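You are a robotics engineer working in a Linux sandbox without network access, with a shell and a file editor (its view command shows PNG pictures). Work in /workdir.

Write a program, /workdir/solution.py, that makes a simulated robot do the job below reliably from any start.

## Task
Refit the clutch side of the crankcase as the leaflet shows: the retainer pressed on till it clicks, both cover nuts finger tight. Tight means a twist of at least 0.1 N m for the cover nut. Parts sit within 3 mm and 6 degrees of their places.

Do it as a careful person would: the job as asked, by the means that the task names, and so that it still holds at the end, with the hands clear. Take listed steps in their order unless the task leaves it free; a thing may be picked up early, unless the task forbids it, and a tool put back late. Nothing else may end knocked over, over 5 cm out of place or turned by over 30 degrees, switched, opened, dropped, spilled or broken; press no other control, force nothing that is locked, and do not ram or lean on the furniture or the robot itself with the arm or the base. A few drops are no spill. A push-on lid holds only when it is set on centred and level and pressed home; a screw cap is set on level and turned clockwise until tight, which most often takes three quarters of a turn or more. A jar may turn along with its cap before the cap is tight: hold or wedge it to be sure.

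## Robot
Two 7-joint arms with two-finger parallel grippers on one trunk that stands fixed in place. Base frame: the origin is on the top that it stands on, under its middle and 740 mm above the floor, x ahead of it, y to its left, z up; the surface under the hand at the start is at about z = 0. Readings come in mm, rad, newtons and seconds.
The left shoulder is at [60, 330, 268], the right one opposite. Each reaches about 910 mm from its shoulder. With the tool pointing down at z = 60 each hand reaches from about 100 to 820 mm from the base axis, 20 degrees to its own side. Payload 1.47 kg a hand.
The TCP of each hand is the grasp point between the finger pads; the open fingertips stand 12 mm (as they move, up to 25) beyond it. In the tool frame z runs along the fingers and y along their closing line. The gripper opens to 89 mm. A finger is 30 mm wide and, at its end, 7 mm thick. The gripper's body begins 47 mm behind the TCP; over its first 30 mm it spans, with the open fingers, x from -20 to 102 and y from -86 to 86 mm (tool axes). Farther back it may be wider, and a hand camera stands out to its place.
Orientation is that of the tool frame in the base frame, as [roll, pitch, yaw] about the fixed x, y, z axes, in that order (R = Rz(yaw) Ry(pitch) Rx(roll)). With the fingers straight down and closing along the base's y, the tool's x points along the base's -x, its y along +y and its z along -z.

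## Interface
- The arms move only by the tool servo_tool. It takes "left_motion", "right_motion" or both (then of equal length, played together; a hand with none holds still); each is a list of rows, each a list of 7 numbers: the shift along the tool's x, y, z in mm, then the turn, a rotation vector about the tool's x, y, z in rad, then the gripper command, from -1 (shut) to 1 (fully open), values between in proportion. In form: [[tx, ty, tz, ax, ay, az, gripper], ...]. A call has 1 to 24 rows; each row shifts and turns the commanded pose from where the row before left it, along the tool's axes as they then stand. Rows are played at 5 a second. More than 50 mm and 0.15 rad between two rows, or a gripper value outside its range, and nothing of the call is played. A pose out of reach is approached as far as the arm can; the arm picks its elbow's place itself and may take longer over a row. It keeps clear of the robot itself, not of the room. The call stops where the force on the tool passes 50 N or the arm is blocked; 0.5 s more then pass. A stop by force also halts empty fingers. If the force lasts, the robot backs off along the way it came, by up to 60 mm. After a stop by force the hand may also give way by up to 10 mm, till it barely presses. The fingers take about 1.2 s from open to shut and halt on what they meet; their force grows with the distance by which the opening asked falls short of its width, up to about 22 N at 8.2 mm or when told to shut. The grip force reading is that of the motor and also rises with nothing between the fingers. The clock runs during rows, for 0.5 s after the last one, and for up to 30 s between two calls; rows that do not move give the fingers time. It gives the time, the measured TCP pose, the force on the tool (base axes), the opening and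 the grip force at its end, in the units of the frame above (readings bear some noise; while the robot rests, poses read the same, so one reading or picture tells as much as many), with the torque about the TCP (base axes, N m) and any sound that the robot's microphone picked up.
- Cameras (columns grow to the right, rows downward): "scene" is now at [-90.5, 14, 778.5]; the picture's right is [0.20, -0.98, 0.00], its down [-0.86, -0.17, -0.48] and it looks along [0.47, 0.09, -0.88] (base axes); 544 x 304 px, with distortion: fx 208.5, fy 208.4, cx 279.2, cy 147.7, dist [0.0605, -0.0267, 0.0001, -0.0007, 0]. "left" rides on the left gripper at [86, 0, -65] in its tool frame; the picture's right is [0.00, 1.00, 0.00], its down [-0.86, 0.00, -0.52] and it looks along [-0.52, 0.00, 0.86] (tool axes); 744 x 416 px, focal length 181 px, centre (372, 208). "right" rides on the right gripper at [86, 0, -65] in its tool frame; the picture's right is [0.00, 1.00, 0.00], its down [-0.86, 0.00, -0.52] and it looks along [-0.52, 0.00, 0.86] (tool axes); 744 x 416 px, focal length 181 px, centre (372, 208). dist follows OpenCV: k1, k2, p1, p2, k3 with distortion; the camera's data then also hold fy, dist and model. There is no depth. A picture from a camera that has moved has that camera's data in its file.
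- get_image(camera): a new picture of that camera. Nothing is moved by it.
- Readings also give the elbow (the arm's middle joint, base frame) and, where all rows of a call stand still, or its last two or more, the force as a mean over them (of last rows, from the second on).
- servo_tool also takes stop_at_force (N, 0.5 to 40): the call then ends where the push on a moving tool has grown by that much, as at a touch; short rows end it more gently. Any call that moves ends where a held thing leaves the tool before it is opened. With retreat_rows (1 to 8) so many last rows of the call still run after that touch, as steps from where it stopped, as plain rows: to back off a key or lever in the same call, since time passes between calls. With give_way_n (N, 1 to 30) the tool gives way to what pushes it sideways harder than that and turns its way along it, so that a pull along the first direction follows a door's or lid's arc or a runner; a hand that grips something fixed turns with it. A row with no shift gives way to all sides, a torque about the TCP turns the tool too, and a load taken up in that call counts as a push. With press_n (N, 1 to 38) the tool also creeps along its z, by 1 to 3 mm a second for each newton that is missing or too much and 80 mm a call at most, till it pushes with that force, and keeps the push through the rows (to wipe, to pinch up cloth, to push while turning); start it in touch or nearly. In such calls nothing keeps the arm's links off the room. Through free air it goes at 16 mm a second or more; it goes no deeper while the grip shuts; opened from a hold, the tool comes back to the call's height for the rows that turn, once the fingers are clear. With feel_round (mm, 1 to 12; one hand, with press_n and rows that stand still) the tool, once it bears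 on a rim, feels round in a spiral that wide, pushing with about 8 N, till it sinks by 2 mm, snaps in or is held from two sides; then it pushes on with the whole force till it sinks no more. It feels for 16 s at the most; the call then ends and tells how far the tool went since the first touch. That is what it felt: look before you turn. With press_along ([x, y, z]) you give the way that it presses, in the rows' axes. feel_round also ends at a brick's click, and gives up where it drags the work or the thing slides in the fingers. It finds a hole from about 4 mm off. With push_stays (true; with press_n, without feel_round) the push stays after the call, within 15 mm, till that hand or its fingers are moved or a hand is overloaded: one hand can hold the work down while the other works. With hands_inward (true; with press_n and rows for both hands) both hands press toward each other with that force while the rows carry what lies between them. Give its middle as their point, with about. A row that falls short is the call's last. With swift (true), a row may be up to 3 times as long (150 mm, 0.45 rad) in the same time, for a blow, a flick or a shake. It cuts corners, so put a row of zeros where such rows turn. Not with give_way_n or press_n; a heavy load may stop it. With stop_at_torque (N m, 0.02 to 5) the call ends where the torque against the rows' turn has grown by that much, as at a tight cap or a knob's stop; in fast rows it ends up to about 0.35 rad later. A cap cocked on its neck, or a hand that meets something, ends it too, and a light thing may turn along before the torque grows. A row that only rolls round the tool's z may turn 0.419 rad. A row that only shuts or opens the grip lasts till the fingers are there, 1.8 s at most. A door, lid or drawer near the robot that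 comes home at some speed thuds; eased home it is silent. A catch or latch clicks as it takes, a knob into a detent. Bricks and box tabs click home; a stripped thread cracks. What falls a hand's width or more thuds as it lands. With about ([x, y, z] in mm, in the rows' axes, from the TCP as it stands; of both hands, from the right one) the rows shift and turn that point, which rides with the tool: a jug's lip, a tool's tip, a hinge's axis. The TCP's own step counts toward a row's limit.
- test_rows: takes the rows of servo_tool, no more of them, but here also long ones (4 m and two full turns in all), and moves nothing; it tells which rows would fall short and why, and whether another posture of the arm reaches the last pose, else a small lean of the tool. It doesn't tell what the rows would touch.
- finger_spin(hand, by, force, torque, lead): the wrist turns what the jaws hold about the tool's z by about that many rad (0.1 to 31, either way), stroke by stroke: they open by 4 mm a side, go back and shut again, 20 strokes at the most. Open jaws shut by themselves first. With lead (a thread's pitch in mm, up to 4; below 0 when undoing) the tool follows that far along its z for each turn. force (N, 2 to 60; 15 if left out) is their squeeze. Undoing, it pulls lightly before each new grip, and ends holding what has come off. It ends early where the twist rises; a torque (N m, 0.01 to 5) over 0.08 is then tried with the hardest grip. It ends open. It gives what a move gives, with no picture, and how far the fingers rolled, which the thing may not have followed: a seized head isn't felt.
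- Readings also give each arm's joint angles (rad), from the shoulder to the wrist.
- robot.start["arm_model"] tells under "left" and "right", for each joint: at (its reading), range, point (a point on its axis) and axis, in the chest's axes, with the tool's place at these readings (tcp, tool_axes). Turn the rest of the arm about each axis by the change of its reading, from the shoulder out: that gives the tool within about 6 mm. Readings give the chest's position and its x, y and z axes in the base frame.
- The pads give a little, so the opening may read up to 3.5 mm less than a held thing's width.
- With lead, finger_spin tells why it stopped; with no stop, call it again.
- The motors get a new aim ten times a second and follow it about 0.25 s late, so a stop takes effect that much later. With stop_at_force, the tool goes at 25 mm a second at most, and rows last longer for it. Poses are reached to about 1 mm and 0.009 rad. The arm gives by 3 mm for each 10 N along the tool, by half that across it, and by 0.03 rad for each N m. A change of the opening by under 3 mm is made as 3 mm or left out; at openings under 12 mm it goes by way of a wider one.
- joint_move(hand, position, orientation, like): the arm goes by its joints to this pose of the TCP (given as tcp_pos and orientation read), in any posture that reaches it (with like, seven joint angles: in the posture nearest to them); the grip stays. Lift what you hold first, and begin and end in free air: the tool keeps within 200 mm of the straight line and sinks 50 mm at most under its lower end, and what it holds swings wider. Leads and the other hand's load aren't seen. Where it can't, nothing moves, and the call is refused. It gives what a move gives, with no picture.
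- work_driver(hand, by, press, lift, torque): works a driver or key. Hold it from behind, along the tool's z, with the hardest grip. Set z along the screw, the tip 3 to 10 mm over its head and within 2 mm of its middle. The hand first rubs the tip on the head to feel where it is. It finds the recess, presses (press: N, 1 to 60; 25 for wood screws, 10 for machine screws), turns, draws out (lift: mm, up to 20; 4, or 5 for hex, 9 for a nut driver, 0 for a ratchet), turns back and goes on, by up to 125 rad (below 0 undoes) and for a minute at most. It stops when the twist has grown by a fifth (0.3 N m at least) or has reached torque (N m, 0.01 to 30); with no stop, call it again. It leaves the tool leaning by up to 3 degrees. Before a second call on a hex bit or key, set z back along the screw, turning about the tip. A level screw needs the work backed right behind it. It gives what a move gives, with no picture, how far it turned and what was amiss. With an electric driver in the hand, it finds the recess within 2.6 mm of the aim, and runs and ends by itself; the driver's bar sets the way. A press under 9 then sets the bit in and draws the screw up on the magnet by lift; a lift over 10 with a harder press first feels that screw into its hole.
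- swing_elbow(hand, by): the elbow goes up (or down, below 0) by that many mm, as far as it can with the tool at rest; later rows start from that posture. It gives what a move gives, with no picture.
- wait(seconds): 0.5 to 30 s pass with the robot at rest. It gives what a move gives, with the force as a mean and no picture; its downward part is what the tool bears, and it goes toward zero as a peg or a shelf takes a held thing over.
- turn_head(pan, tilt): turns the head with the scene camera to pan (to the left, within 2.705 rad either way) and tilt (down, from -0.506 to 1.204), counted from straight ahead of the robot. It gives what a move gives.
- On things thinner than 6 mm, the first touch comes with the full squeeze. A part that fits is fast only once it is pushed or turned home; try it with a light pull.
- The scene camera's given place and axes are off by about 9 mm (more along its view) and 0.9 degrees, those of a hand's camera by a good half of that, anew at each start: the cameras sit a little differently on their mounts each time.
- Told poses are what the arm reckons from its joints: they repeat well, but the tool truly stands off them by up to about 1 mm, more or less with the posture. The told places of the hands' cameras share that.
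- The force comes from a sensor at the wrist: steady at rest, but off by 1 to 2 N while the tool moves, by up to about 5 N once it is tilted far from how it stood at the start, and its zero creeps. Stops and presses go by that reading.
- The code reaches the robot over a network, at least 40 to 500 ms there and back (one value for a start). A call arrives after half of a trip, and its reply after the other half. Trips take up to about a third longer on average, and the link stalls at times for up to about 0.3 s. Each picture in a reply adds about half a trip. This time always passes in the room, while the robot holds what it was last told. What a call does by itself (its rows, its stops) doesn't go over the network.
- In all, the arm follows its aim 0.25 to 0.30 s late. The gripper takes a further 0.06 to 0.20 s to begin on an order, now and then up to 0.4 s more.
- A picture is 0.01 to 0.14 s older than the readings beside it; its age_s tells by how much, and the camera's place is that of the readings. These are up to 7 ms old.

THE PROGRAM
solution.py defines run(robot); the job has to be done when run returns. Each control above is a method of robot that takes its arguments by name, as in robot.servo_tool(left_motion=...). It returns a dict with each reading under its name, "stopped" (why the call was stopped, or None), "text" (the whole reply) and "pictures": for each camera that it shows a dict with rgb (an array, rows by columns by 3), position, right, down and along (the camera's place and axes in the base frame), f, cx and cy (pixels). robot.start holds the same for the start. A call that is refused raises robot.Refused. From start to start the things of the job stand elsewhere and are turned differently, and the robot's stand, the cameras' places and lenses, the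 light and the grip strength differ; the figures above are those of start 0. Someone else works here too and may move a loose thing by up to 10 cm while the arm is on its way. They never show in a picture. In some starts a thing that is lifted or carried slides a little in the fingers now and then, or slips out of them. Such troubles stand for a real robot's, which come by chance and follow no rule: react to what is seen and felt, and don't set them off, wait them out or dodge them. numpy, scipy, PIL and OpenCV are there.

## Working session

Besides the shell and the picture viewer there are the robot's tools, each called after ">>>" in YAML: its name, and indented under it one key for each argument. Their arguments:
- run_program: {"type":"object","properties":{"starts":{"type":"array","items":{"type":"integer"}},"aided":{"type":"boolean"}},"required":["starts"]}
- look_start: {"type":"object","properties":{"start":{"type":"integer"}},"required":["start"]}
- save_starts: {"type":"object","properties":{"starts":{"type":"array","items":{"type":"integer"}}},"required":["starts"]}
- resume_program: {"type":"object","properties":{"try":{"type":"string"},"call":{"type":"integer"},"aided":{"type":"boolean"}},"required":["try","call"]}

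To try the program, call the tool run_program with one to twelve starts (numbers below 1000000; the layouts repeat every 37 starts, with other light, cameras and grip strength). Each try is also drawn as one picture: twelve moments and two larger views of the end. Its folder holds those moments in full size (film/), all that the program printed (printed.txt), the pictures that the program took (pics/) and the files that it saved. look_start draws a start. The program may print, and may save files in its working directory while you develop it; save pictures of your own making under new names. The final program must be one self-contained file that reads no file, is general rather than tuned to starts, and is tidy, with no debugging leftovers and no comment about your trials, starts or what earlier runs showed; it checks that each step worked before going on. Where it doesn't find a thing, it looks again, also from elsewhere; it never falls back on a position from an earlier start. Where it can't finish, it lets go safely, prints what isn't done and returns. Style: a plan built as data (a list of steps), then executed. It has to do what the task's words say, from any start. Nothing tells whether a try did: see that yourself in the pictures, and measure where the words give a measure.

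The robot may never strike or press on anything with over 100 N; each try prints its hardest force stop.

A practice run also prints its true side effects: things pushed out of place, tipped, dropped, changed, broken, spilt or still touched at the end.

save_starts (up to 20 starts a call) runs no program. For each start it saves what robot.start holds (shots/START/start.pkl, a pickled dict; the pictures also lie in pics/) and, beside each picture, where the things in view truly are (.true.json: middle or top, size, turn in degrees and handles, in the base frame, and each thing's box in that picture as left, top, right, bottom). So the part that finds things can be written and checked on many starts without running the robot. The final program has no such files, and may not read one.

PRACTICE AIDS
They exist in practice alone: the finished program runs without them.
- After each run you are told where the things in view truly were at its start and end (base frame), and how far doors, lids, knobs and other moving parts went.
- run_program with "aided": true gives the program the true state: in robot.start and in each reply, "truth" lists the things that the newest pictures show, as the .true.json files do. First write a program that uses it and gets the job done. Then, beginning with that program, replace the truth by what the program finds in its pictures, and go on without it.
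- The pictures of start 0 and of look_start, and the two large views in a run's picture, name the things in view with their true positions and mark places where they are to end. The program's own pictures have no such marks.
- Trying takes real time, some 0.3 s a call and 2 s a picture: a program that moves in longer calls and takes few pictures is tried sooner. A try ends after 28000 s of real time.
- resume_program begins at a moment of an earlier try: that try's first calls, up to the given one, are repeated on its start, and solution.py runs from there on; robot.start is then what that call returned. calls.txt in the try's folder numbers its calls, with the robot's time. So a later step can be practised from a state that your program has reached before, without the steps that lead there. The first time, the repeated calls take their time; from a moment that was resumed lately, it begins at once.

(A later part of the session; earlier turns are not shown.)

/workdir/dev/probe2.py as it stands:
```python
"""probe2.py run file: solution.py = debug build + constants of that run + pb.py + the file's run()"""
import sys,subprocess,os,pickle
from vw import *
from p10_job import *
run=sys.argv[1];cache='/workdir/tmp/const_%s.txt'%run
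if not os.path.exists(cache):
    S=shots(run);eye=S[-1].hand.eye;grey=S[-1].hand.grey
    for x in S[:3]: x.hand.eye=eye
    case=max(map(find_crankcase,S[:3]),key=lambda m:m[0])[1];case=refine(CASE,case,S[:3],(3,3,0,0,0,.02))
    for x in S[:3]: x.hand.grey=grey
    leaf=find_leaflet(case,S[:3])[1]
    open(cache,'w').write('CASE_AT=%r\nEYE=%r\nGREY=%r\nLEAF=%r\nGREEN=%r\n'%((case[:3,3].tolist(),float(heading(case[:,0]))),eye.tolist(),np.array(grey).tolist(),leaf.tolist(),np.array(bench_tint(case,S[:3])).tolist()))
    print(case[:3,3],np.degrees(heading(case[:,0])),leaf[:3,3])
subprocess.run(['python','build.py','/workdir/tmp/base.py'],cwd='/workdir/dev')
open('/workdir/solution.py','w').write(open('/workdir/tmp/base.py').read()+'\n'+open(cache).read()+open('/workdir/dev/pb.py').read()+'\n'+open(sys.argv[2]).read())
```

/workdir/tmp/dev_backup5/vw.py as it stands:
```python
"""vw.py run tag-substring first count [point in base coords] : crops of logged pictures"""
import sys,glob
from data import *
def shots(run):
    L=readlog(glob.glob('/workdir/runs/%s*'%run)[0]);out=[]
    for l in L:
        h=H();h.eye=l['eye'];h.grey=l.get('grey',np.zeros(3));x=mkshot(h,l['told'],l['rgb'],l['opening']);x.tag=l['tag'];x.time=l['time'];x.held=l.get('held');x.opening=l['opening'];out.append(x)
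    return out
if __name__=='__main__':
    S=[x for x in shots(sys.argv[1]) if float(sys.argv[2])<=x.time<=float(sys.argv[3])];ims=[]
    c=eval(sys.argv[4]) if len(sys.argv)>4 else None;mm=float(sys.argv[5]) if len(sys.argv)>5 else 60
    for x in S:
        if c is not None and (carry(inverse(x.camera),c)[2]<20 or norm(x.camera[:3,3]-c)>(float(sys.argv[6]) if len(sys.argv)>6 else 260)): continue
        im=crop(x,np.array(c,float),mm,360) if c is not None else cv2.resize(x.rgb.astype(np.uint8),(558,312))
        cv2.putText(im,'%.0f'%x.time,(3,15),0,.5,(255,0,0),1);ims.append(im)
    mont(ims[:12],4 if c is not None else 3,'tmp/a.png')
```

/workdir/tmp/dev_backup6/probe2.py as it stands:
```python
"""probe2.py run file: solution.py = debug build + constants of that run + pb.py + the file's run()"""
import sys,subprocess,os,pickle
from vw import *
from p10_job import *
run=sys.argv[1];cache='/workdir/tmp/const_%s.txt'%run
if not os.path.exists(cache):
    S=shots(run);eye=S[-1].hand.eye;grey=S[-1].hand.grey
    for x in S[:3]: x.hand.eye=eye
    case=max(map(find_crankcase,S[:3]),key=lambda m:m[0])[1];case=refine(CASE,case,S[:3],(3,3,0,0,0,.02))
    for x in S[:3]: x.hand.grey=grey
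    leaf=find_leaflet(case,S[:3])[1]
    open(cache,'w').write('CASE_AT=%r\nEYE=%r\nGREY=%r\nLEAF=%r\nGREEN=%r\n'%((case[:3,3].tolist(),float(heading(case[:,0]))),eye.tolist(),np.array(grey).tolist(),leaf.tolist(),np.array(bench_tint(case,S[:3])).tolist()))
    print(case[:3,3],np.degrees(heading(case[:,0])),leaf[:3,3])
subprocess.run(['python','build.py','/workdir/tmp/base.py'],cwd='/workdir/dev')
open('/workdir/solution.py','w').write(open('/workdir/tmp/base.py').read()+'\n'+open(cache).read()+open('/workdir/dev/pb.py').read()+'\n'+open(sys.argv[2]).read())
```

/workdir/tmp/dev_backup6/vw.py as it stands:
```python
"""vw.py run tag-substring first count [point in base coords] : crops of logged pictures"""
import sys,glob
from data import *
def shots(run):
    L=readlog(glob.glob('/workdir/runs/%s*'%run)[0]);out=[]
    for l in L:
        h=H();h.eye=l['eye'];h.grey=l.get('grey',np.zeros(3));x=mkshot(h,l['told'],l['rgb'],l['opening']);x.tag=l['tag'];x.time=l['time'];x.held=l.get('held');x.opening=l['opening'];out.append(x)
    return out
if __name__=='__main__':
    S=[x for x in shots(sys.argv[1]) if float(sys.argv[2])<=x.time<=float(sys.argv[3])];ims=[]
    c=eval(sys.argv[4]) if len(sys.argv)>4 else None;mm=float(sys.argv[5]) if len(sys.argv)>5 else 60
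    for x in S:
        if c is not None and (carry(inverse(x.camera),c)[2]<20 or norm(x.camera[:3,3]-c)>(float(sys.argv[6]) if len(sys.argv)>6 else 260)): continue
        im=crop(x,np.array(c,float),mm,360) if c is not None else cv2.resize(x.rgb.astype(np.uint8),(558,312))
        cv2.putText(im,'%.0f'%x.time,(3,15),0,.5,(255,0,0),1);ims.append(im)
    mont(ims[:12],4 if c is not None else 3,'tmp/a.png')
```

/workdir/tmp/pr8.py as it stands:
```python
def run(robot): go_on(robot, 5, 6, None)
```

```bash
cd /workdir; cat dev/p3_vision.py dev/p7_find.py
```

```text
from p2_shapes import *
#---
# ---------------------------------------------------------------- pictures

MOUNT = frame((86.1, 0, -64.8), Rotation.from_euler("xyz", (-0.5436, 0, np.pi / 2)).as_matrix())


def tip_reach(opening):
    """How far the fingertips stand beyond the TCP at this opening."""
    return float(np.sqrt(55.0 ** 2 - (opening / 2 - 8.5) ** 2) - 29.6)


def gripper_shape(opening):
    """Fingers, links and body in the tool's frame, as far as the camera sees them."""
    shape, tip, half = Shape(1), tip_reach(opening), opening / 2
    for side in (1, -1):
        for wide, outer, back, front in ((15, 7, 17, 0), (15, 12, 38, 17), (16, 20, 50, 38), (16, 36, 80, 50)):
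            y = sorted((side * (half - 0.5), side * (half + outer)))
            shape.block([(wide, y[0]), (wide, y[1]), (-wide, y[1]), (-wide, y[0])], tip - back, tip - front + 0.5)
    return shape.block(mirrored([(20, 60), (-20, 60)]), -150, -44)


class Shot:
    """A hand camera's picture. `hand.eye` corrects the camera's told place on its mount."""

    def __init__(self, hand, picture, opening):
        self.hand, self.focal = hand, picture["f"]
        self.centre = np.array([picture["cx"], picture["cy"]]) - 0.5
        axes = np.array([picture["right"], picture["down"], picture["along"]]).T
        self.told = frame(picture["position"], Rotation.from_matrix(axes).as_matrix())
        self.tool = self.told @ inverse(MOUNT)
        self.rgb = np.asarray(picture["rgb"], np.float32)
        self.size = np.array(self.rgb.shape[1::-1])
        self.gripper = gripper_shape(opening)
        self.screens = []                    # shapes, with their poses, that may be in the way

    @property
    def camera(self):
        return self.told @ self.hand.eye

    def pixels(self, points, camera=None):
        local = carry(inverse(self.camera if camera is None else camera), points)
        return local[..., :2] / np.maximum(local[..., 2:], 1.0) * self.focal + self.centre

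    def tints(self, points):
        """Green against red, green against blue and brightness, as logarithms, less `hand.grey`."""
        pixels = self.pixels(points)
        light = np.log(sample(self.rgb, pixels.reshape(len(pixels), -1, 2)).reshape(points.shape) + 12)
        return light @ np.array([(-1, 0, 1 / 3), (1, 1, 1 / 3), (0, -1, 1 / 3)], np.float32) - self.hand.grey

    def open_to(self, points, of=None):
        """Which points (of some shape) are in the picture with nothing else in front of them."""
        pixels, eye = self.pixels(points), self.camera[:3, 3]
        free = ((pixels > 3) & (pixels < self.size - 4)).all(-1)
        for shape, pose in [(self.gripper, self.tool)] + self.screens:
            if shape is not of:
                into = inverse(pose)
                free[free] = ~shape.hides(carry(into, points[free]), carry(into, eye))
        return free

    def edges(self, shape, pose):
        """The edges in view: points in the shape's frame, inward normals in the picture, shades."""
        rows = shape.seen_from(carry(inverse(pose), self.camera[:3, 3]))
        rows = rows[self.open_to(carry(pose, rows[:, :3]), shape)]
        along = self.pixels(carry(pose, rows[:, :3] + 0.1 * rows[:, 3:6])) - self.pixels(carry(pose, rows[:, :3]))
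        along /= norm(along)[:, None] + 1e-9
        from_above = (self.camera[:3, 3] - carry(pose, rows[:, :3])) @ pose[:3, 2] > 0
        return rows[:, :3], along[:, ::-1] * (1, -1), np.sign(rows[:, 6]) * from_above

    @lru_cache(maxsize=9)
    def field(self, blur):
        """Per pixel: the direction of the edge there (as a double angle) and the way to the light."""
        smooth = cv2.GaussianBlur(np.sqrt(self.rgb + 8) * 20, (0, 0), 0.6 + 0.2 * blur)
        gx, gy = cv2.Sobel(smooth, -1, 1, 0) / 8, cv2.Sobel(smooth, -1, 0, 1) / 8
        xx, yy, xy = (gx * gx).mean(2), (gy * gy).mean(2), (gx * gy).mean(2)
        power = xx + yy + 16
        field = np.dstack([(xx - yy) / power, 2 * xy / power, gx.mean(2) / power ** 0.5, gy.mean(2) / power ** 0.5])
        return cv2.GaussianBlur(field, (0, 0), blur) if blur else field

    def nearest_edges(self, pixels, normals, shades, span):
        """Offset along each normal to the best edge within `span` pixels, and its strength."""
        steps = np.arange(-span - 1.5, span + 1.6, 0.5)
        line = pixels[:, None] + steps[:, None] * normals[:, None]
        aside = (normals[:, ::-1] * (-0.7, 0.7))[:, None]
        profile = sum(sample(self.rgb, line + k * aside, cv2.INTER_CUBIC) for k in (-1, 0, 1)) / 3
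        slope, steps = profile[:, 2:] - profile[:, :-2], steps[1:-1]
        size = np.sqrt((slope ** 2).mean(2))
        wrong = shades[:, None] * slope.mean(2) > 0.5 * size
        peaks = (size[:, 1:-1] >= size[:, 2:]) & (size[:, 1:-1] > size[:, :-2]) & ~wrong[:, 1:-1]
        merit = peaks * size[:, 1:-1] * np.exp(-(steps[1:-1] / span) ** 2)
        best, row = merit.argmax(1) + 1, np.arange(len(pixels))
        before, peak, after = (size[row, best + k] for k in (-1, 0, 1))
        offset = steps[best] + 0.25 * (before - after) / np.minimum(before - 2 * peak + after, -1e-6)
        return np.clip(offset, -span - 1, span + 1), np.clip((peak - 3) / 14, 0, 1) * (merit.max(1) > 0)


def sample(image, pixels, how=cv2.INTER_LINEAR):
    return cv2.remap(image, np.asarray(pixels, np.float32), None, how)


def agreement(shape, pose, shots, shifts=((0, 0, 0),), blur=0):
    """For each shift of the pose, how well the shape's edges agree with the pictures (up to 1).
    Edges of all directions count alike, so that mere stripes agree with nothing."""
    total, count = np.zeros(len(shifts)), 0.1 * len(shape.edges)
    for shot in shots:
        points, normals, shades = shot.edges(shape, pose)
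        if len(points):
            into = inverse(shot.camera)
            x, y, z = (np.float32(carry(into @ pose, points).T[:, None])
                       + np.float32(into[:3, :3] @ np.transpose(shifts))[..., None])
            scale, (cx, cy) = np.float32(shot.focal) / np.maximum(z, 1), np.float32(shot.centre)
            field = cv2.remap(shot.field(blur), x * scale + cx, y * scale + cy, cv2.INTER_LINEAR)
            (nx, ny), lined = normals.T, np.where(shades != 0, 0.6, 1)[:, None]
            ways = np.c_[nx * nx - ny * ny, 2 * nx * ny]
            weights = np.exp(-1.6 * ways @ ways.mean(0))
            expected = np.c_[lined * ways, -0.4 * shades[:, None] * normals] * (weights / weights.mean())[:, None]
            total += field.reshape(len(shifts), -1) @ np.float32(expected.ravel())
            count += len(points)
    return total / count


def square_of_shifts(half, step):
    ticks = np.arange(-round(half / step), round(half / step) + 1) * step
    return np.array([(x, y, 0.0) for x in ticks for y in ticks])


def best_match(shape, poses, shots, shifts, blur, keep=1):
    """The poses that agree best with the pictures, each at its best shift."""
    found = []
    for pose in poses:
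        scores = agreement(shape, pose, shots, shifts, blur)
        found.append((scores.max(), shifted(pose, shifts[scores.argmax()])))
    return sorted(found, key=lambda match: -match[0])[:keep]


def adjust(shape, shots, place, spread, spans):
    """Least squares on the edges. place(x) gives the shape's pose and the cameras' poses for
    the unknowns x, which are expected to be zero to within `spread`."""
    spread = np.asarray(spread, float)
    free, x = np.flatnonzero(spread), np.zeros(len(spread))
    for span in spans:
        pose, cameras = place(x)
        targets = []
        for k, shot in enumerate(shots):
            points, normals, shades = shot.edges(shape, pose)
            if len(points):
                pixels = shot.pixels(carry(pose, points), cameras[k])
                offset, weight = shot.nearest_edges(pixels, normals, shades, span)
                targets.append((k, points, normals, (pixels * normals).sum(1) + offset, weight))
        if not targets:
            break

        def misses(x):
            pose, cameras = place(x)
            return np.concatenate([(shots[k].pixels(carry(pose, points), cameras[k]) * normals).sum(1) - aim
                                   for k, points, normals, aim, _ in targets])

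        strength, miss = np.concatenate([target[4] for target in targets]), misses(x)
        slopes = np.array([misses(x + 0.01 * spread * (np.arange(len(x)) == k)) - miss for k in free]).T / 0.01
        step = np.zeros(len(free))
        for _ in range(3):
            weight = strength / (1 + ((miss + slopes @ step) / (0.3 * span)) ** 2)
            step = -np.linalg.solve(slopes.T @ (slopes * weight[:, None]) + np.eye(len(free)),
                                    slopes.T @ (weight * miss) + x[free] / spread[free])
        x[free] += step * spread[free]
    return x


def refine(shape, pose, shots, spread, spans=(2.5, 2, 1.5, 1.5)):
    """The pose fitted to the pictures; `spread` bounds its shifts and turns in base axes."""
    cameras = [shot.camera for shot in shots]
    return nudged(pose, adjust(shape, shots, lambda x: (nudged(pose, x), cameras), spread, spans))


# ---------------------------------------------------------------- the crankcase

CASE = crankcase()
PAD_SLOT = Shape(2).block(PAD, 51, 69.3).outline(SLOT, 70.1, DARK, 0.5)


def top_view(shot, xs, ys, z):
    """The picture laid on the level z, and where it shows that level."""
    points = np.dstack(np.meshgrid(xs, ys, indexing="ij") + (np.full((len(xs), len(ys)), z),))
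    pixels = shot.pixels(points)
    return sample(shot.rgb, pixels), ((pixels > 2) & (pixels < shot.size - 3)).all(-1)


def find_crankcase(shot):
    """Score and pose of the best match, tried at each dark disc on grey."""
    xs, ys = np.arange(-100, 900, 3.0), np.arange(-900, 900, 3.0)
    view, seen = top_view(shot, xs, ys, 58.0)
    light = np.log(view.mean(2) + 10)
    grey = np.clip(1 - 3 * np.ptp(view, axis=2) / (view.max(2) + 10), 0, 1) * seen
    radius = 3 * np.hypot(*np.mgrid[-14:15, -14:15])
    disc, ring = ((a < radius) & (radius < b) for a, b in ((8, 24), (33, 43)))

    def mean(image, where):
        return cv2.filter2D(image, -1, where / where.sum())

    merit = (mean(light, ring) - mean(light, disc)) * mean(grey, ring) * mean(grey, disc)
    peaks = np.argwhere(merit == ndimage.maximum_filter(merit, 15))
    found = []
    for i, j in peaks[np.argsort(-merit[tuple(peaks.T)])[:5]]:
        poses = [frame((xs[i], ys[j], 0), UP * yaw) for yaw in np.radians(np.arange(0, 360, 4))]
        pose = best_match(CASE, poses, [shot], square_of_shifts(9, 3), 1.5)[0][1]
        pose = refine(CASE, pose, [shot], (10, 10, 5, 0, 0, 0.1), (3, 2, 1.5))
        found.append((agreement(CASE, pose, [shot])[0], pose))
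    return max(found, key=lambda match: match[0])


def match_crankcase(shot, near):
    """The crankcase as this one picture has it, looked for around where it is expected."""
    poses = [nudged(near, np.r_[0, 0, z, 0, 0, turn]) for z in (-8, 0, 8) for turn in (-0.025, 0, 0.025)]
    pose = best_match(CASE, poses, [shot], square_of_shifts(27, 1.8), 1.0)[0][1]
    return refine(CASE, pose, [shot], (10, 10, 8, 0.02, 0.02, 0.03), (4, 3, 2, 1.5))


def calibrate(hand, near, shots):
    """Fits the camera's place on its mount along with the crankcase, which stands on the bench."""
    near, corners = frame((*near[:2, 3], 0), UP * heading(near[:, 0])), CASE.corners()
    seen = [shot.pixels(carry(match_crankcase(shot, near), corners)) for shot in shots]
    bounds = np.r_[20, 20, 0, 0, 0, 0.05, np.repeat((6, 0.012), 3)]

    def misses(x):
        case, eye = nudged(near, x * bounds), frame(*(x * bounds)[6:].reshape(2, 3))
        off = [shot.pixels(carry(case, corners), shot.told @ eye) - aim for shot, aim in zip(shots, seen)]
        return np.r_[np.ravel(off) / 2, x]

    rough = optimize.least_squares(misses, np.zeros(12), loss="soft_l1").x * bounds

    def place(x):
        eye = frame(*(rough + x[:12])[6:].reshape(2, 3))
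        return nudged(near, rough + x[:12]), [nudged(shot.told, slack) @ eye
                                              for shot, slack in zip(shots, x[12:].reshape(-1, 6))]

    hand.eye = frame(*rough[6:].reshape(2, 3))
    slack = np.tile(np.repeat((0.3, 0.001), 3), len(shots))
    fine = rough + adjust(CASE, shots, place, np.r_[bounds, slack], (3, 2, 1.5, 1.5))[:12]
    hand.eye = frame(*fine[6:].reshape(2, 3))
    return nudged(near, fine)


# ---------------------------------------------------------------- the leaflet

PAGE_EDGES = Shape(8).block(PAGE, -4, 0).outline(PAGE, 0, LIGHT, 3)
ON_STAND = frame((0, 0, 4), (PAGE_LEAN, 0, 0))


def find_leaflet(case, shots):
    """Score and pose of the leaflet, which stands behind the crankcase and faces it."""
    poses = [case @ frame((x, y, 0), UP * yaw) @ ON_STAND for x in range(-320, 400, 80)
             for y in (160, 240, 320) for yaw in np.radians(np.arange(-21, 22, 3))]
    shifts = square_of_shifts(40, 8) @ case[:3, :3].T
    found = []
    for _, pose in best_match(PAGE_EDGES, poses, shots, shifts, 2.5, 4):
        pose = refine(PAGE_EDGES, pose, shots, (10, 10, 1, 0, 0, 0.05), (6, 4, 2))
        found.append((agreement(PAGE_EDGES, pose, shots, blur=1.0)[0], pose @ inverse(ON_STAND)))
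    return max(found, key=lambda match: match[0])


# ---------------------------------------------------------------- the bench

def tints_at(points, shots):
    return np.vstack([shot.tints(points)[shot.open_to(points)] for shot in shots])


def bench_tint(case, shots):
    """The tint of the bench's green top, or None where too little of it is in view."""
    tints = tints_at(carry(case, square_of_shifts(220, 11) * (1.8, 1.2, 0) + (50, 20, 0)), shots)
    if len(tints) < 400:
        return None
    greenest = np.median(tints[np.argsort(-tints[:, :2].min(1))[:len(tints) // 2]], 0)
    return np.median(tints[np.argsort(norm(tints[:, :2] - greenest[:2]))[:len(tints) // 2]], 0)


def grey_tint(case, shots):
    """The tint of the crankcase's grey deck, with the brightness of the bench."""
    deck = carry(case, [(x, y, 50) for x in range(-30, 31, 10) for y in (-42, -36, 36, 42)])
    return np.r_[np.median(tints_at(deck, shots), 0)[:2], bench_tint(case, shots)[2]]


def find_wall(case, shots):
    """A pose on the wall behind the crankcase, where the green of the bench ends."""
    ys = np.arange(200, 900, 5.0)
    points = carry(case, np.dstack(np.meshgrid(np.arange(-600, 800, 5.0), ys, [0.0])))
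    green = np.zeros(points.shape[:2], bool)
    for shot in shots:
        tint = bench_tint(case, [shot])
        if tint is not None:
            alike = norm(shot.tints(points)[..., :2] - tint[:2]) < 0.09
            green |= ndimage.binary_opening(alike, np.ones((5, 9)))
    ends = green.sum(1) < 9
    return case @ frame((0, ys[ends.argmax() if ends.any() else -1], 0))
from p6_look import *
#---
# ---------------------------------------------------------------- the parts

def ramp(value, zero, one):
    return np.clip((value - zero) / (one - zero), 0, 1)


def steel(tint):
    return ramp(np.hypot(tint[..., 0], tint[..., 1] + 0.02), 0.18, 0.06) * ramp(tint[..., 2], -0.9, -0.5)


def white(tint):
    return steel(tint) * ramp(tint[..., 2], -0.6, -0.2)


def black(tint):
    return ramp(tint[..., 2], -0.3, -0.7) * ramp(norm(tint[..., :2]), 0.4, 0.2)


def gold(tint):
    return ramp(tint[..., 1] + 0.6 * tint[..., 0], 0.2, 0.45)


def brass(tint):
    return ramp(tint[..., 1] - tint[..., 0], 0.1, 0.4) * ramp(tint[..., 0], -0.6, -0.4) * (1 - 0.7 * wood(tint))


def orange(tint):
    return ramp(tint[..., 0], -0.3, -0.55)


def wood(tint):
    return ramp(np.hypot(tint[..., 0] + 0.18, tint[..., 1] - 0.28), 0.16, 0.07) * ramp(tint[..., 2], -0.5, -0.2)


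def ring_of(radius, z, at=(0, 0)):
    return np.c_[polygon(radius, 12, at), np.full(12, z)]


@dataclass(eq=False)
class Part:
    name: str
    shape: Shape
    paint: Callable                          # how well a tint fits it, from 0 to 1
    core: np.ndarray                         # points inside its material
    blot: tuple                              # radii: it fills the first two, not the last two
    period: float                            # the turn after which it looks the same; 0 if round
    leans: tuple                             # tilts at which it can rest
    width: float                             # between the fingers
    flanks: tuple                            # half length, foot and top of the faces to be gripped
    skirt: tuple = (0, 0)                    # radius and top of a wider foot that is not to be gripped
    closing: tuple = ()                      # the directions that the fingers may close in; all if empty
    reach: float = 9.0                       # how far its middle may be from the middle of its blot
    ends: int = 1                            # 2 if it fits either way up

    def __post_init__(self):
        self.corners = self.shape.corners()
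        low, high = self.corners.min(0), self.corners.max(0)
        self.middle, self.size = (low + high) / 2, high - low
        self.small, self.oblong = self.size[0] < 30, self.period > 2
        grid = np.meshgrid(*(np.linspace(a, b, int(b - a) // 20 + 2) for a, b in zip(low, high)))
        self.hull = np.reshape(grid, (3, -1)).T

    def yaws(self):
        count = max(1, round(self.period / min(0.27, 4 / self.size[0] ** 0.8)))
        return np.arange(count) * self.period / count

    def resting(self, spot, turn):
        """The pose with this attitude that stands on the spot."""
        pose = frame(turn=turn)
        middle = carry(pose, self.middle)
        return shifted(pose, spot - (*middle[:2], carry(pose, self.corners)[:, 2].min()))

    def righting(self, lean):
        """The tool's lean that sets the part level, when it is held at this lean to its axis."""
        return wrap(lean - 0.28, 2 * np.pi / self.ends) + 0.28

    def attitudes(self):
        upright = [frame(turn=UP * yaw) for yaw in self.yaws()]
        leaning = [frame(turn=(*axis, 0)) for lean in self.leans if lean < 3
                   for axis in polygon(lean, 8 if np.sin(lean) < 0.6 else 16)]
        flipped = [pose @ frame(turn=(0, lean, 0)) for pose in upright for lean in self.leans if lean > 3]
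        return upright, leaning, flipped


BEARING = Part("needle bearing", needle_bearing(), brass, ring_of(7, 13.5), (0, 8, 14, 20),
               0, (0.55, 1.05, np.pi / 2), 15.3, (0, 0, 14), ends=2)
DRUM = Part("clutch drum", clutch_drum(), steel, ring_of(22, 12), (0, 26, 36, 44),
            np.pi / 3, (0.22, 0.55, 0.95, 2.65, np.pi), 60, (0, 0, 14), reach=12)
SPROCKET = Part("rim sprocket", rim_sprocket(), black, ring_of(15.8, 5), (10, 18, 23, 30),
                np.pi / 3, (0.3, 0.58, 1.05, np.pi / 2), 35.5, (0, 0, 9), ends=2)
RETAINER = Part("retainer", retainer(), gold, np.r_[ring_of(5, 6), ring_of(10, 0.6)], (0, 10, 17, 24),
                0, (0.35, 0.65, 1.2, 2.1, 2.7, np.pi), 16, (0, 1.2, 10), (12.5, 1.2))
PLATE = Part("side plate", side_plate(), white, np.r_[ring_of(13, 1, (-22, 0)), ring_of(13, 1, (22, 0))],
             (0, 22, 54, 62), 2 * np.pi, (0.2, 0.42, 0.7), 50.5, (12, 0, 2), closing=(np.pi / 2,), reach=24)
COVER = Part("cover", sprocket_cover(), orange, np.r_[ring_of(33, 20), ring_of(14, 20, (90, 0))],
             (0, 30, 120, 124), 2 * np.pi, (0.12, 0.26, 0.45, 3.04), 50.5, (0, 23, 34), (60, 23), (-0.5, -0.25, 0, 0.25, 0.5), 72)
NUT = Part("cover nut", cover_nut(), steel, ring_of(5.3, 11), (0, 8, 14, 20),
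           np.pi / 3, (0.35, 0.7, 1.2, 1.7, 2.5, np.pi), 13, (3, 1.2, 12), (8.5, 1.2), tuple(np.arange(3) * np.pi / 3))
PARTS = (COVER, PLATE, DRUM, SPROCKET, RETAINER, BEARING, NUT)       # the plainest to see first


def likeness(part, pose, shots):
    """How well the edges and the colour in the pictures fit the part at this pose."""
    core = carry(pose, part.core)
    paint = [fit for shot in shots for fit in part.paint(shot.tints(core))[shot.open_to(core, part.shape)]]
    return agreement(part.shape, pose, shots)[0] * min(0.3 + sum(paint) / (len(paint) + 1), 1)


def spun(part, pose, shots):
    """The pose turned about the part's own axis to where it agrees best."""
    poses = [pose @ frame(turn=UP * yaw) for yaw in part.yaws()]
    return pose if part.oblong else best_match(part.shape, poses, shots, [(0, 0, 0)], 0.6)[0][1]


def as_carried(part, pose, shot):
    """The pose of a held part in a picture. A long one is followed as it slides or swings between the pads."""
    if not part.oblong:
        return refine(part.shape, pose, [shot], (2, 2, 0, 0, 0, 0.05 * bool(part.period)))
    near = refine(part.shape, pose, [shot], (2, 2, 1, 0.02, 0.02, 0.05))
    swung = [shot.tool @ frame(turn=(0, pitch, 0)) @ inverse(shot.tool) @ pose for pitch in np.arange(-3, 4) * 0.04]
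    slides = np.array(list(product(np.arange(-12, 13), [0], np.arange(-4, 9)))) * 1.5 @ shot.tool[:3, :3].T
    far = [refine(part.shape, match, [shot], (3, 3, 3, 0.05, 0.05, 0.05), (4, 3, 2, 1.5, 1.5))
           for _, match in best_match(part.shape, swung, [shot], slides, 0.6, 4)]
    return max([near, *far], key=lambda seen: likeness(part, seen, [shot]) + 0.04 * (seen is near))


def oddness(part, pose, ground):
    """What speaks against a pose: that it sinks into the ground, leans or is upside down."""
    lowest, tilt = carry(pose, part.corners)[:, 2].min(), tilt_of(pose)
    under = ground.height(carry(pose, part.core))
    sunk = max(np.median(under) - 8 * np.sin(tilt) ** 0.5, under.min()) - lowest - 2
    return 0.03 * max(sunk, 0) + 0.04 * (tilt > 0.01) + 0.07 * (tilt > 2.4)


def places_near(part, spot, ground, reach, step):
    """Where the part's lowest point may be, on the ground or as high as the spot suggests;
    and one of these places that is near the spot and in the open."""
    foot = np.r_[spot[:2], max(spot[2] - part.middle[2], 0)]
    places = foot * (1, 1, 0) + square_of_shifts(reach, step)
    under = ground.height(places[:, None] + np.r_[ring_of(part.size[1] / 2, 0), [(0, 0, 0)]])
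    levels = np.arange(max(foot[2] // 3 - 5, 0), foot[2] // 3 + 7)[:, None, None] * 3
    borne = (np.abs(levels - under - 5) < 7).any(-1) | (np.abs(levels - foot[2]) < 7)[..., 0]
    places, buried = (places + levels * UP)[borne], np.maximum(under - levels, 0).mean(-1)[borne]
    return places, places[np.argmin(norm(places - foot) + 3 * buried)]


def match_part(part, spot, shots, ground, reach):
    """Likeness and pose of the part as it best fits the pictures within reach of the spot."""
    step = max(1.5, reach / 6)
    places, start = places_near(part, spot, ground, reach, step)

    def matches(turns, keep, slack=0.0):
        poses = [part.resting(start, turn[:3, :3]) for turn in turns]
        for _, pose in best_match(part.shape, poses, shots, places - start, 0.4 * step, keep):
            pose = refine(part.shape, pose, shots, (5, 5, 4, slack, slack, 0.2), (1.5 + 0.5 * step, 2))
            tilt = max(slack, 0.05 * part.oblong)
            pose = refine(part.shape, spun(part, pose, shots), shots, (3, 3, 3, tilt, tilt, 0.2), (2, 1.5, 1.5))
            yield likeness(part, pose, shots) - oddness(part, pose, ground), pose

    upright, leaning, flipped = part.attitudes()
    found = list(matches(upright, 2))
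    if part.oblong:
        yaws = [heading(pose[:, 0]) + turn for _, pose in found for turn in (0, np.pi)]
        leaning = [frame(turn=UP * yaw) @ lean for yaw in yaws for lean in leaning]
    return max([*found, *matches(leaning, 5, 0.2), *matches(flipped, 1 + part.oblong)], key=lambda match: match[0])


# ---------------------------------------------------------------- the bench from above

def ring_mean(image, inner, outer):
    ticks = np.arange(-(outer // 2), outer // 2 + 1) * CELL
    radius = np.hypot(ticks, ticks[:, None])
    inside = ((inner <= radius) & (radius <= outer)).astype(np.float32)
    return cv2.filter2D(image.astype(np.float32), -1, inside / inside.sum())


class TopView:
    """Pictures fused into one view from above, each spot taken from the nearest ones."""

    def __init__(self, case, ground, green, shots):
        grid = np.meshgrid(np.arange(-620, 660, CELL), np.arange(-400, 400, CELL), [0.0], indexing="ij")
        self.points, self.shots = carry(case, np.concatenate(grid, -1)), shots
        self.points[..., 2] = ground.height(self.points)
        points = self.points + 9 * UP
        coarse, total, weights = points[2::4, 2::4], np.zeros(points.shape), np.full(points.shape[:2], 1e-9)
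        for shot in shots:
            free = shot.open_to(coarse.reshape(-1, 3)).reshape(coarse.shape[:2])
            weight = ndimage.binary_erosion(free) * (250 / norm(coarse - shot.camera[:3, 3])) ** 8
            weight = cv2.resize(weight.astype(np.float32), points.shape[1::-1])
            total += shot.tints(points) * weight[..., None]
            weights += weight
        self.seen = weights > 1e-4
        self.tint = np.where(self.seen[..., None], total / weights[..., None], green).astype(np.float32)
        self.green = self.seen & (norm(self.tint[..., :2] - green[:2]) < 0.06)
        levels = np.clip(self.tint * (250, 250, 90) + 128, 0, 255).astype(np.uint8)
        self.odd = ramp(norm(levels.astype(np.float32) - cv2.medianBlur(levels, 21)), 6, 50)
        bare, mat = np.argwhere(ndimage.binary_opening(self.green, np.ones((5, 5)))), 0 * levels[..., 0]
        if len(bare):
            cv2.fillConvexPoly(mat, cv2.convexHull(bare[:, ::-1]), 1)
        self.on_bench = ndimage.binary_erosion(mat, iterations=3)

    def boards(self):
        """The outlines of the wooden boards."""
        wooden = ndimage.binary_opening((wood(self.tint) > 0.5) & self.on_bench, np.ones((3, 3)))
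        labels, count = ndimage.label(ndimage.binary_closing(wooden, np.ones((3, 3))))
        patches = [self.points[labels == k + 1][:, :2] for k in range(count)]
        return [cv2.boxPoints(cv2.minAreaRect(patch.astype(np.float32))) for patch in patches if len(patch) > 500]

    def spots(self, part, taken, ground):
        """Where the colours suggest that the part lies, the likeliest first."""
        paint = part.paint(self.tint) * (self.odd if part.small else 1)
        merit = ring_mean(paint, *part.blot[:2]) - ring_mean(paint, *part.blot[2:])
        floor = ground.height(self.points, 0)
        merit *= self.on_bench & self.seen & (taken.height(self.points, 0) < floor + 4)
        merit *= np.where(floor > 12, 0.4, 1)
        peaks = (merit == ndimage.maximum_filter(merit, part.blot[1] + 3)) & (merit > 0.08)
        return sorted(zip(merit[peaks], self.points[peaks]), key=lambda spot: -spot[0])

    def match(self, part, spot, ground, reach):
        shots = [shot for shot in self.shots if shot.open_to(spot[None] + 10 * UP)[0]]
        shots = sorted(shots, key=lambda shot: norm(shot.camera[:3, 3] - spot))[:3]
        return match_part(part, spot, shots, ground, reach)

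    def sightings(self, part, spots, ground):
        """Poses at which the part may lie near these spots, the likeliest first."""
        found = []
        for merit, spot in spots:
            score, pose = self.match(part, spot, ground, part.reach)
            found.append((merit ** 2 * score, pose))
        return [pose for rank, pose in sorted(found, key=lambda match: -match[0]) if rank > 0.002]

    def comb(self, part, around, radius, ground):
        """The best match in each tile that is not bare bench, from a spot outward."""
        reach = max(part.reach, 12)
        cells = int(2 * reach / CELL)
        cluttered = ndimage.uniform_filter(np.float32(self.on_bench & self.seen & ~self.green), cells) > 0.08
        spots = self.points[::cells, ::cells][cluttered[::cells, ::cells]]
        away = norm((spots - around)[:, :2])
        for spot in spots[np.argsort(away)[:(away < radius).sum()]]:
            heights = ground.height(spot + square_of_shifts(reach, 3))
            while len(heights) > 8:
                level = heights.min()
                heights = heights[heights > level + 20]
                yield self.match(part, np.r_[spot[:2], level + 5 + part.middle[2]], ground, reach)
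```

>>> resume_program:
  try: "038_start81"
  call: 288

```text
start 81: the program ran to its end; ended at 859 s after 133 calls; force stops 0; side effects: none; picture: runs/047_start81/film.png
truly, at the start (base frame, mm): needle bearing middle [415.0, 251.0, 15.0], turned 136.0 degrees; clutch drum middle [645.0, 594.0, 21.0], turned 141.0 degrees; rim sprocket middle [494.0, 246.0, 4.0], turned 112.0 degrees; steel side plate middle [227.0, 191.0, 23.0], turned -147.0 degrees; sprocket cover middle [325.0, 7.0, 18.0], turned 16.0 degrees; push-on retainer middle [461.0, 585.0, 15.0], turned -84.0 degrees; cover nut middle [439.0, 171.0, 6.0], turned -116.0 degrees; cover nut middle [278.0, 362.0, 6.0], turned 11.0 degrees; narrow parts board middle [190.0, 167.0, 11.0], turned -147.0 degrees; square parts board middle [541.0, 622.0, 8.0], turned -134.0 degrees
truly, at the end (base frame, mm): sprocket cover middle [440.0, 364.0, 89.0], turned -135.0 degrees; cover nut middle [422.0, 189.0, 6.0], turned -112.0 degrees; cover nut middle [278.0, 362.0, 6.0], turned 11.0 degrees; narrow parts board middle [190.0, 167.0, 11.0], turned -147.0 degrees; clutch leaflet middle [701.0, 130.0, 133.0], turned -136.0 degrees; square parts board middle [541.0, 622.0, 8.0], turned -134.0 degrees
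[] 859
```

```bash
cd /workdir/dev; export OMP_NUM_THREADS=1; grep -v "test_rows\|shove?\|raise" ../runs/047_start81/debug.txt | cut -c1-200 | head -60; python probe2.py 038_start82 ../tmp/pr8.py
```

```text
seen cover on the studs [117.2 208.9  37.4] tilt 174.4 yaw -2.6
seen first cover nut tight [173.4 136.5  -0.4] tilt 0.0 yaw -168.2
seen second cover nut tight [ 151.3 -114.8    0.8] tilt 16.1 yaw 155.4
STEP cover on the studs 552
  inspect cover 0.44 0.56 [116.5 210.4  32. ] tilt 177.4 yaw -3.3
  inspect cover 0.55 0.68 [117.6 208.1  32.3] tilt 176.2 yaw -1.8
  turn over? inf
  turn over? inf
  turn over? inf
  turn over? inf
  grip? cost 8.60 leans [-0.  0.] tool [ 42.5 175.6  47.2] tilt 180.0 yaw 116.9 held [ 0.    0.   47.29] open 64.5 later inf
  shove pushes [277.9 245.8  23.9] tilt 111.2 yaw 175.0 [-73.91 -30.61   0.  ]
  press 4 {'stop_at_force': 15} [204.6 213.6  22.6] tilt 111.2 yaw 174.9 None []
  inspect cover 0.15 0.19 [ 90.5 151.1  23.9] tilt 16.1 yaw 89.5
  inspect cover 0.46 0.57 [ 99.2 203.3  36.5] tilt 175.2 yaw -22.8
  inspect cover 0.59 0.67 [100.4 201.9  37.8] tilt 174.4 yaw -22.1
  turn over? inf
  turn over? inf
  turn over? inf
  turn over? inf
  grip? cost 8.62 leans [-0.  0.] tool [107.5 177.3  47.2] tilt 180.0 yaw 96.5 held [ 0.    0.   47.29] open 64.5 later inf
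  shove drags [131.6 187.9  47.1] tilt 180.0 yaw 115.0 [  9.56 -23.1    0.  ]
  press 4 {'stop_at_force': 15} [140.7 165.   38. ] tilt 179.7 yaw 115.0 None []
  inspect cover 0.46 0.57 [109.3 181.1  33.4] tilt 176.0 yaw -21.1
  inspect cover 0.54 0.63 [109.3 182.6  36.7] tilt 174.9 yaw -21.9
  turn over? inf
  turn over? inf
  turn over? inf
  turn over? inf
  grip? cost 8.61 leans [-0.  0.] tool [130.  171.4  47.2] tilt 180.0 yaw 96.7 held [ 0.    0.   47.29] open 64.5 later inf
  shove pushes [ 30.3 210.3  26.6] tilt 168.5 yaw 155.0 [23.1  -9.57  0.  ]
  press 4 {'stop_at_force': 15} [ 53.1 201.   24.7] tilt 168.5 yaw 154.7 None []
  inspect cover 0.45 0.56 [132.2 172.   38.2] tilt 174.2 yaw -19.6
  inspect cover 0.6 0.73 [132.4 172.3  38.1] tilt 174.1 yaw -19.6
  turn over? 0.3439480646913467
  again [-1.45 -0.02 -0.93] 0.55
  shut 56.0 [ 0.8  -0.12  0.39] [-0.3 -0.4  0.8]
  again [-0.36  0.11  0.03] 0.59
  held [-112.37   -0.16   28.78]
  turned 54.3 [-0.1  0.   0.2] stopped in row 3 (left hand): the force on the tool changed by as much as was asked; the commanded pose now lies on the row's line, as far along as the tool got
  inspect cover 0.17 0.21 [143.4 164.5  -0.6] tilt 1.5 yaw -9.5
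  inspect cover 0.68 0.72 [143.3 163.    2.4] tilt 0.7 yaw 159.4
  inspect cover 0.75 0.66 [143.3 163.    2.2] tilt 0.4 yaw 159.4
  grip? cost 0.98 leans [-0.  0.] tool [143.3 163.   49.5] tilt 180.0 yaw 55.1 held [ 0.    0.   47.29] open 64.5 later 0.2
  again [ 0.16 -0.33  0.  ] 0.67
  shut 50.4 [0.36 0.26 0.02] [-0.4 -0.1  0.2]
  again [-0.58 -0.24  0.  ] 0.64
  held [ 0.22  0.13 47.5 ]
  hover slid [-0.33 -0.01  0.52] [ 0.22 -0.19  0.19] 0.64 case [ 0.16 -0.03  0.  ] 0.53 open 50.4
  lowered [ 0.   0.2 72.8] tilt 0.1 yaw -0.2 True
  check [ 0.4  0.2 72. ] tilt 0.0 yaw -0.3 0.61 proud -0.6 24.4
!! [] 859
2137 lines
[394.9  320.08   0.37] -135.38623950545818 [577.31 136.67   1.96]
```

>>> resume_program:
  try: "038_start82"
  call: 284

```text
start 82: the program ran to its end; ended at 2048 s after 556 calls; force stops 0; side effects: none; picture: runs/048_start82/film.png
truly, at the start (base frame, mm): needle bearing middle [302.0, 466.0, 7.0], turned -66.0 degrees; clutch drum middle [677.0, 437.0, 23.0], turned 69.0 degrees; rim sprocket middle [590.0, 390.0, 14.0], turned -171.0 degrees; steel side plate middle [165.0, 171.0, 23.0], turned -158.0 degrees; sprocket cover middle [212.0, 12.0, 18.0], turned -134.0 degrees; push-on retainer middle [523.0, 180.0, 5.0], turned -175.0 degrees; cover nut middle [277.0, -59.0, 6.0], turned -111.0 degrees; cover nut middle [75.0, 156.0, 16.0], turned 177.0 degrees; clutch leaflet middle [649.0, 71.0, 133.0], turned -133.0 degrees; square parts board middle [607.0, 461.0, 8.0], turned -124.0 degrees
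truly, at the end (base frame, mm): sprocket cover middle [371.0, 293.0, 89.0], turned -135.0 degrees; cover nut middle [243.0, -51.0, 6.0], turned -138.0 degrees; cover nut middle [70.0, 156.0, 16.0], turned 177.0 degrees; narrow parts board middle [118.0, 154.0, 11.0], turned -159.0 degrees; clutch leaflet middle [650.0, 71.0, 133.0], turned -133.0 degrees; square parts board middle [607.0, 461.0, 8.0], turned -124.0 degrees
cover on the studs: it could not be gripped squarely
cover on the studs: it could not be gripped squarely
cover on the studs: it could not be gripped squarely
cover on the studs: it could not be gripped squarely
cover on the studs: it could not be gripped squarely
cover on the studs: it could not be gripped squarely
[] 2048
```

```bash
cd /workdir/dev; grep -v "test_rows\|shove?\|raise" ../runs/048_start82/debug.txt | cut -c1-180 | head -90
```

```text
seen cover on the studs [ 92.7 200.8  36.1] tilt 174.3 yaw -66.7
seen first cover nut tight [ 345.  -112.3    8.4] tilt 0.0 yaw 140.1
seen second cover nut tight [349.4 186.7  -0.3] tilt 0.0 yaw 148.4
STEP cover on the studs 546
  inspect cover 0.48 0.59 [ 92.9 199.9  37.5] tilt 174.2 yaw -66.6
  inspect cover 0.63 0.76 [ 92.8 200.1  37.5] tilt 174.2 yaw -66.6
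  turn over? inf
  turn over? inf
  turn over? inf
  turn over? inf
  grip? cost 8.73 leans [-0.  0.] tool [ 72.6 183.2  46.9] tilt 180.0 yaw 52.0 held [ 0.    0.   47.29] open 64.5 later inf
  shove pushes [172.  230.6  26.3] tilt 168.5 yaw 45.4 [-17.56 -17.8    0.  ]
  press 4 {'stop_at_force': 15} [156.  214.6  24.3] tilt 168.4 yaw 45.2 None []
  inspect cover 0.45 0.56 [ 88.9 199.1  37.4] tilt 174.3 yaw -64.9
  inspect cover 0.6 0.73 [ 88.9 198.6  37.4] tilt 174.0 yaw -64.9
  turn over? inf
  turn over? inf
  turn over? inf
  turn over? inf
  grip? cost 8.71 leans [-0.  0.] tool [104.  181.9  46.9] tilt 180.0 yaw 53.8 held [ 0.    0.   47.29] open 64.5 later inf
  shove drags [102.5 167.4  46.8] tilt 180.0 yaw 105.4 [ 17.8  -17.56   0.  ]
  press 4 {'stop_at_force': 15} [113.2 164.6  38.4] tilt 178.1 yaw 105.4 stopped in row 9 (left hand): the force on the tool changed by as much as was asked; the commanded pose now
  inspect cover 0.39 0.5 [105.6 203.   37.6] tilt 174.2 yaw -71.9
  inspect cover 0.58 0.73 [105.8 202.5  37.2] tilt 174.1 yaw -71.9
  turn over? inf
  turn over? inf
  turn over? inf
  turn over? inf
  grip? cost 8.73 leans [-0.  0.] tool [121.  186.   46.9] tilt 180.0 yaw 46.8 held [ 0.    0.   47.29] open 64.5 later inf
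  shove pushes [ 14.8 256.1  68.4] tilt 133.1 yaw 15.4 [ 17.8  -17.56   0.  ]
  press 4 {'stop_at_force': 15} [ 32.  238.8  38.3] tilt 133.0 yaw 15.5 None []
  inspect cover 0.53 0.64 [120.6 198.1  34.7] tilt 175.3 yaw -63.0
  inspect cover 0.64 0.72 [120.9 198.3  37.5] tilt 173.9 yaw -63.3
  turn over? inf
  turn over? inf
  turn over? inf
  turn over? inf
  grip? cost 8.68 leans [-0.  0.] tool [159.8 182.2  46.9] tilt 180.0 yaw 55.3 held [ 0.    0.   47.29] open 64.5 later inf
  shove drags [135.3 167.5  46.9] tilt 180.0 yaw 105.4 [ 41.69 -16.94   0.  ]
  press 4 {'stop_at_force': 15} [158.9 166.   38.3] tilt 178.3 yaw 105.7 stopped in row 11 (left hand): the force on the tool changed by as much as was asked; the commanded pose no
  inspect cover 0.36 0.47 [152.4 204.2  32.8] tilt 175.9 yaw -75.0
  inspect cover 0.55 0.71 [151.8 203.8  37.4] tilt 174.2 yaw -74.4
  turn over? inf
  turn over? inf
  turn over? inf
  turn over? inf
  grip? cost 8.70 leans [-0.  0.] tool [190.9 188.   46.9] tilt 180.0 yaw 44.2 held [ 0.    0.   47.29] open 64.5 later inf
  shove pushes [ 50.3 215.2  25.4] tilt 180.0 yaw 155.4 [ 41.69 -16.94   0.  ]
  press 4 {'stop_at_force': 15} [ 91.  199.   24.2] tilt 179.8 yaw 155.3 None []
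  inspect cover 0.12 0.16 [160.4 193.8  16.2] tilt 18.6 yaw -74.5
  inspect cover 0.44 0.55 [157.4 206.1  37.6] tilt 174.2 yaw -77.8
  inspect cover 0.59 0.71 [157.6 205.3  37.1] tilt 174.1 yaw -77.8
  turn over? inf
  turn over? inf
  turn over? inf
  turn over? inf
  grip? cost 8.71 leans [-0.  0.] tool [196.7 189.8  46.9] tilt 180.0 yaw 40.9 held [ 0.    0.   47.29] open 64.5 later inf
  shove drags [163.7 171.8  46.4] tilt 180.0 yaw 95.4 [ 41.69 -16.94   0.  ]
  press 4 {'stop_at_force': 15} [205.1 162.1  38. ] tilt 178.9 yaw 95.4 None []
!! cover on the studs: it could not be gripped squarely
STEP cover on the studs 794
  inspect cover 0.39 0.5 [217.8 198.8  37.3] tilt 174.2 yaw -101.7
  inspect cover 0.58 0.76 [218.3 197.9  35.9] tilt 175.3 yaw -102.0
  turn over? inf
  turn over? inf
  turn over? inf
  turn over? inf
  grip? cost 8.70 leans [-0.  0.] tool [234.2 182.3  46.9] tilt 180.0 yaw 139.4 held [ 0.    0.   47.29] open 64.5 later inf
  shove pushes [127.1 241.1  43.8] tilt 168.5 yaw -44.6 [ 17.8  -17.56   0.  ]
  press 4 {'stop_at_force': 15} [143.2 225.8  24.1] tilt 168.4 yaw -44.5 None []
  inspect cover 0.48 0.59 [218.8 198.8  35. ] tilt 175.3 yaw -102.2
  inspect cover 0.64 0.76 [217.8 199.   37.2] tilt 174.1 yaw -101.7
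  turn over? inf
  turn over? inf
  turn over? inf
  turn over? inf
  grip? cost 8.70 leans [-0.  0.] tool [234.3 183.6  46.9] tilt 180.0 yaw 139.7 held [ 0.    0.   47.29] open 64.5 later inf
  shove drags [210.3 165.7  46.9] tilt 180.0 yaw 95.4 [ 17.8  -17.56   0.  ]
  press 4 {'stop_at_force': 15} [228.6 152.9  38. ] tilt 179.2 yaw 95.3 None []
  inspect cover 0.45 0.56 [258.7 179.   37.3] tilt 174.3 yaw -118.5
  inspect cover 0.61 0.76 [258.6 178.4  37.6] tilt 174.2 yaw -118.5
  turn over? inf
  turn over? inf
  turn over? inf
  turn over? inf
  grip? cost 8.64 leans [-0.  0.] tool [232.6 181.   46.9] tilt 180.0 yaw 122.9 held [ 0.    0.   47.29] open 64.5 later inf
  shove pushes [339.5 149.7  25.4] tilt 180.0 yaw 5.4 [-25.    -0.17   0.  ]
  press 4 {'stop_at_force': 15} [314.8 150.7  24.3] tilt 179.8 yaw 5.5 None []
  inspect cover 0.48 0.59 [256.9 179.5  33.8] tilt 175.5 yaw -117.6
  inspect cover 0.67 0.77 [257.7 179.7  37.3] tilt 174.3 yaw -118.1
```

View /workdir/runs/048_start82/film.png

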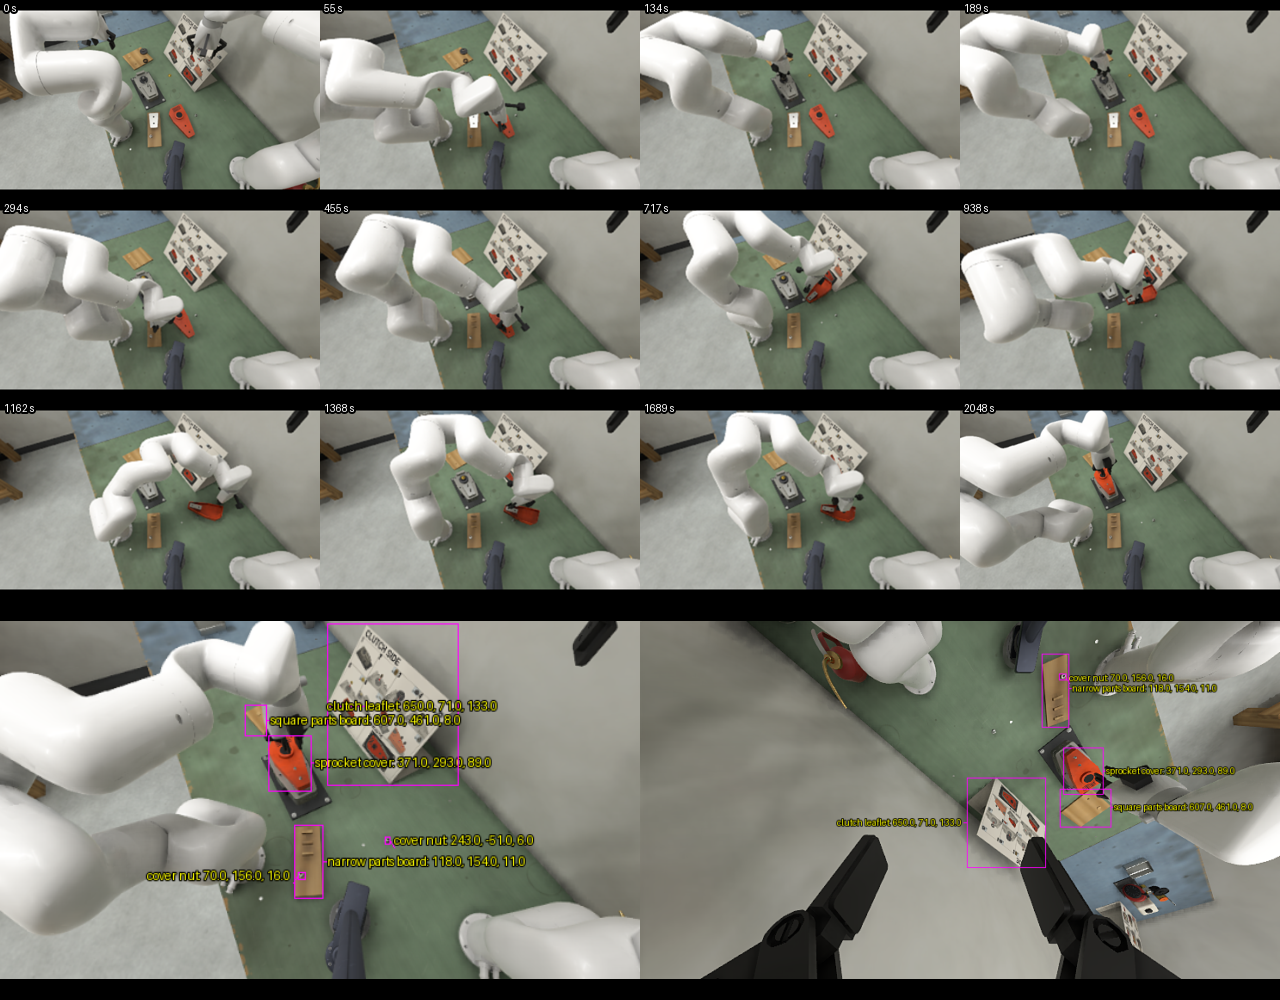

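```bash
cd /workdir/dev; export OMP_NUM_THREADS=1; sed -n 51,70p ../runs/037_start80/debug.txt | grep -v "test_rows\|shove?\|raise" | cut -c1-180; sed -n 145,160p ../runs/037_start80/calls.txt; echo 'def run(robot): go_on(robot, 1, 2, None)' > ../tmp/pr8.py;  python probe2.py 037_start80 ../tmp/pr8.py
```

```text
  DROP 9 10 [ -0.6  -0.2 100.7] tilt 0.4 yaw -179.9 287
!! clutch drum on the bearing: TEST DROP
STEP clutch drum on the bearing 291
  inspect clutch drum 0.26 0.26 [ 2.9  1.7 61.8] tilt 0.0 yaw 149.3
  inspect clutch drum 0.25 0.36 [ 0.5  3.2 98.9] tilt 140.7 yaw -57.2
  inspect clutch drum 0.49 0.66 [  46.1 -137.4   21. ] tilt 180.0 yaw 116.1
  inspect clutch drum 0.47 0.39 [  45.6 -136.6   22.5] tilt 180.0 yaw 134.5
  grip? cost 20.10 lean 1.15 tool [  37.9 -138.    27.1] tilt 146.1 yaw -169.8 held [-3.9  -0.    8.21] open 74.0 later inf
  again [ 0.4   0.29 -0.87] 0.13
  shut 58.3 [1.08 0.9  1.7 ] [ 2.  -0.3  5.3]
  again [ 0.11  0.49 -0.16] 0.04
  held [-2.88 -0.18 11.03]
  set down [-120.  -137.2   31. ] tilt 82.0 yaw -169.7 stopped in row 12 (left hand): the force on the tool changed by as much as was asked; the commanded pose now lies on the row'
  inspect clutch drum 0.02 0.02 [-119.1 -140.5   26.5] tilt 0.0 yaw -175.8
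  inspect clutch drum 0.51 0.62 [-109.9 -199.2   26.1] tilt 180.0 yaw -173.8
  inspect clutch drum 0.5 0.42 [-109.9 -199.3   25.8] tilt 180.0 yaw 143.4
  grip? cost 19.96 lean 1.15 tool [-117.  -198.2   29.6] tilt 146.1 yaw 171.3 held [-3.9   0.    7.21] open 74.0 later inf
  again [ 0.07 -0.07 -0.56] 0.38
145 310.6 s servo_tool
146 310.9 s get_image
147 311.4 s test_rows
148 313.8 s servo_tool
149 314.2 s get_image
150 317.7 s test_rows
151 320.8 s servo_tool
152 322.4 s swing_elbow
153 322.7 s get_image
154 324.0 s test_rows
155 329.7 s servo_tool
156 331.2 s servo_tool
157 331.5 s get_image
158 333.9 s test_rows
159 338.2 s servo_tool
160 338.6 s get_image
2137 lines
[466.32 390.19   0.25] -134.8696570753945 [547.35 240.87   1.73]
```

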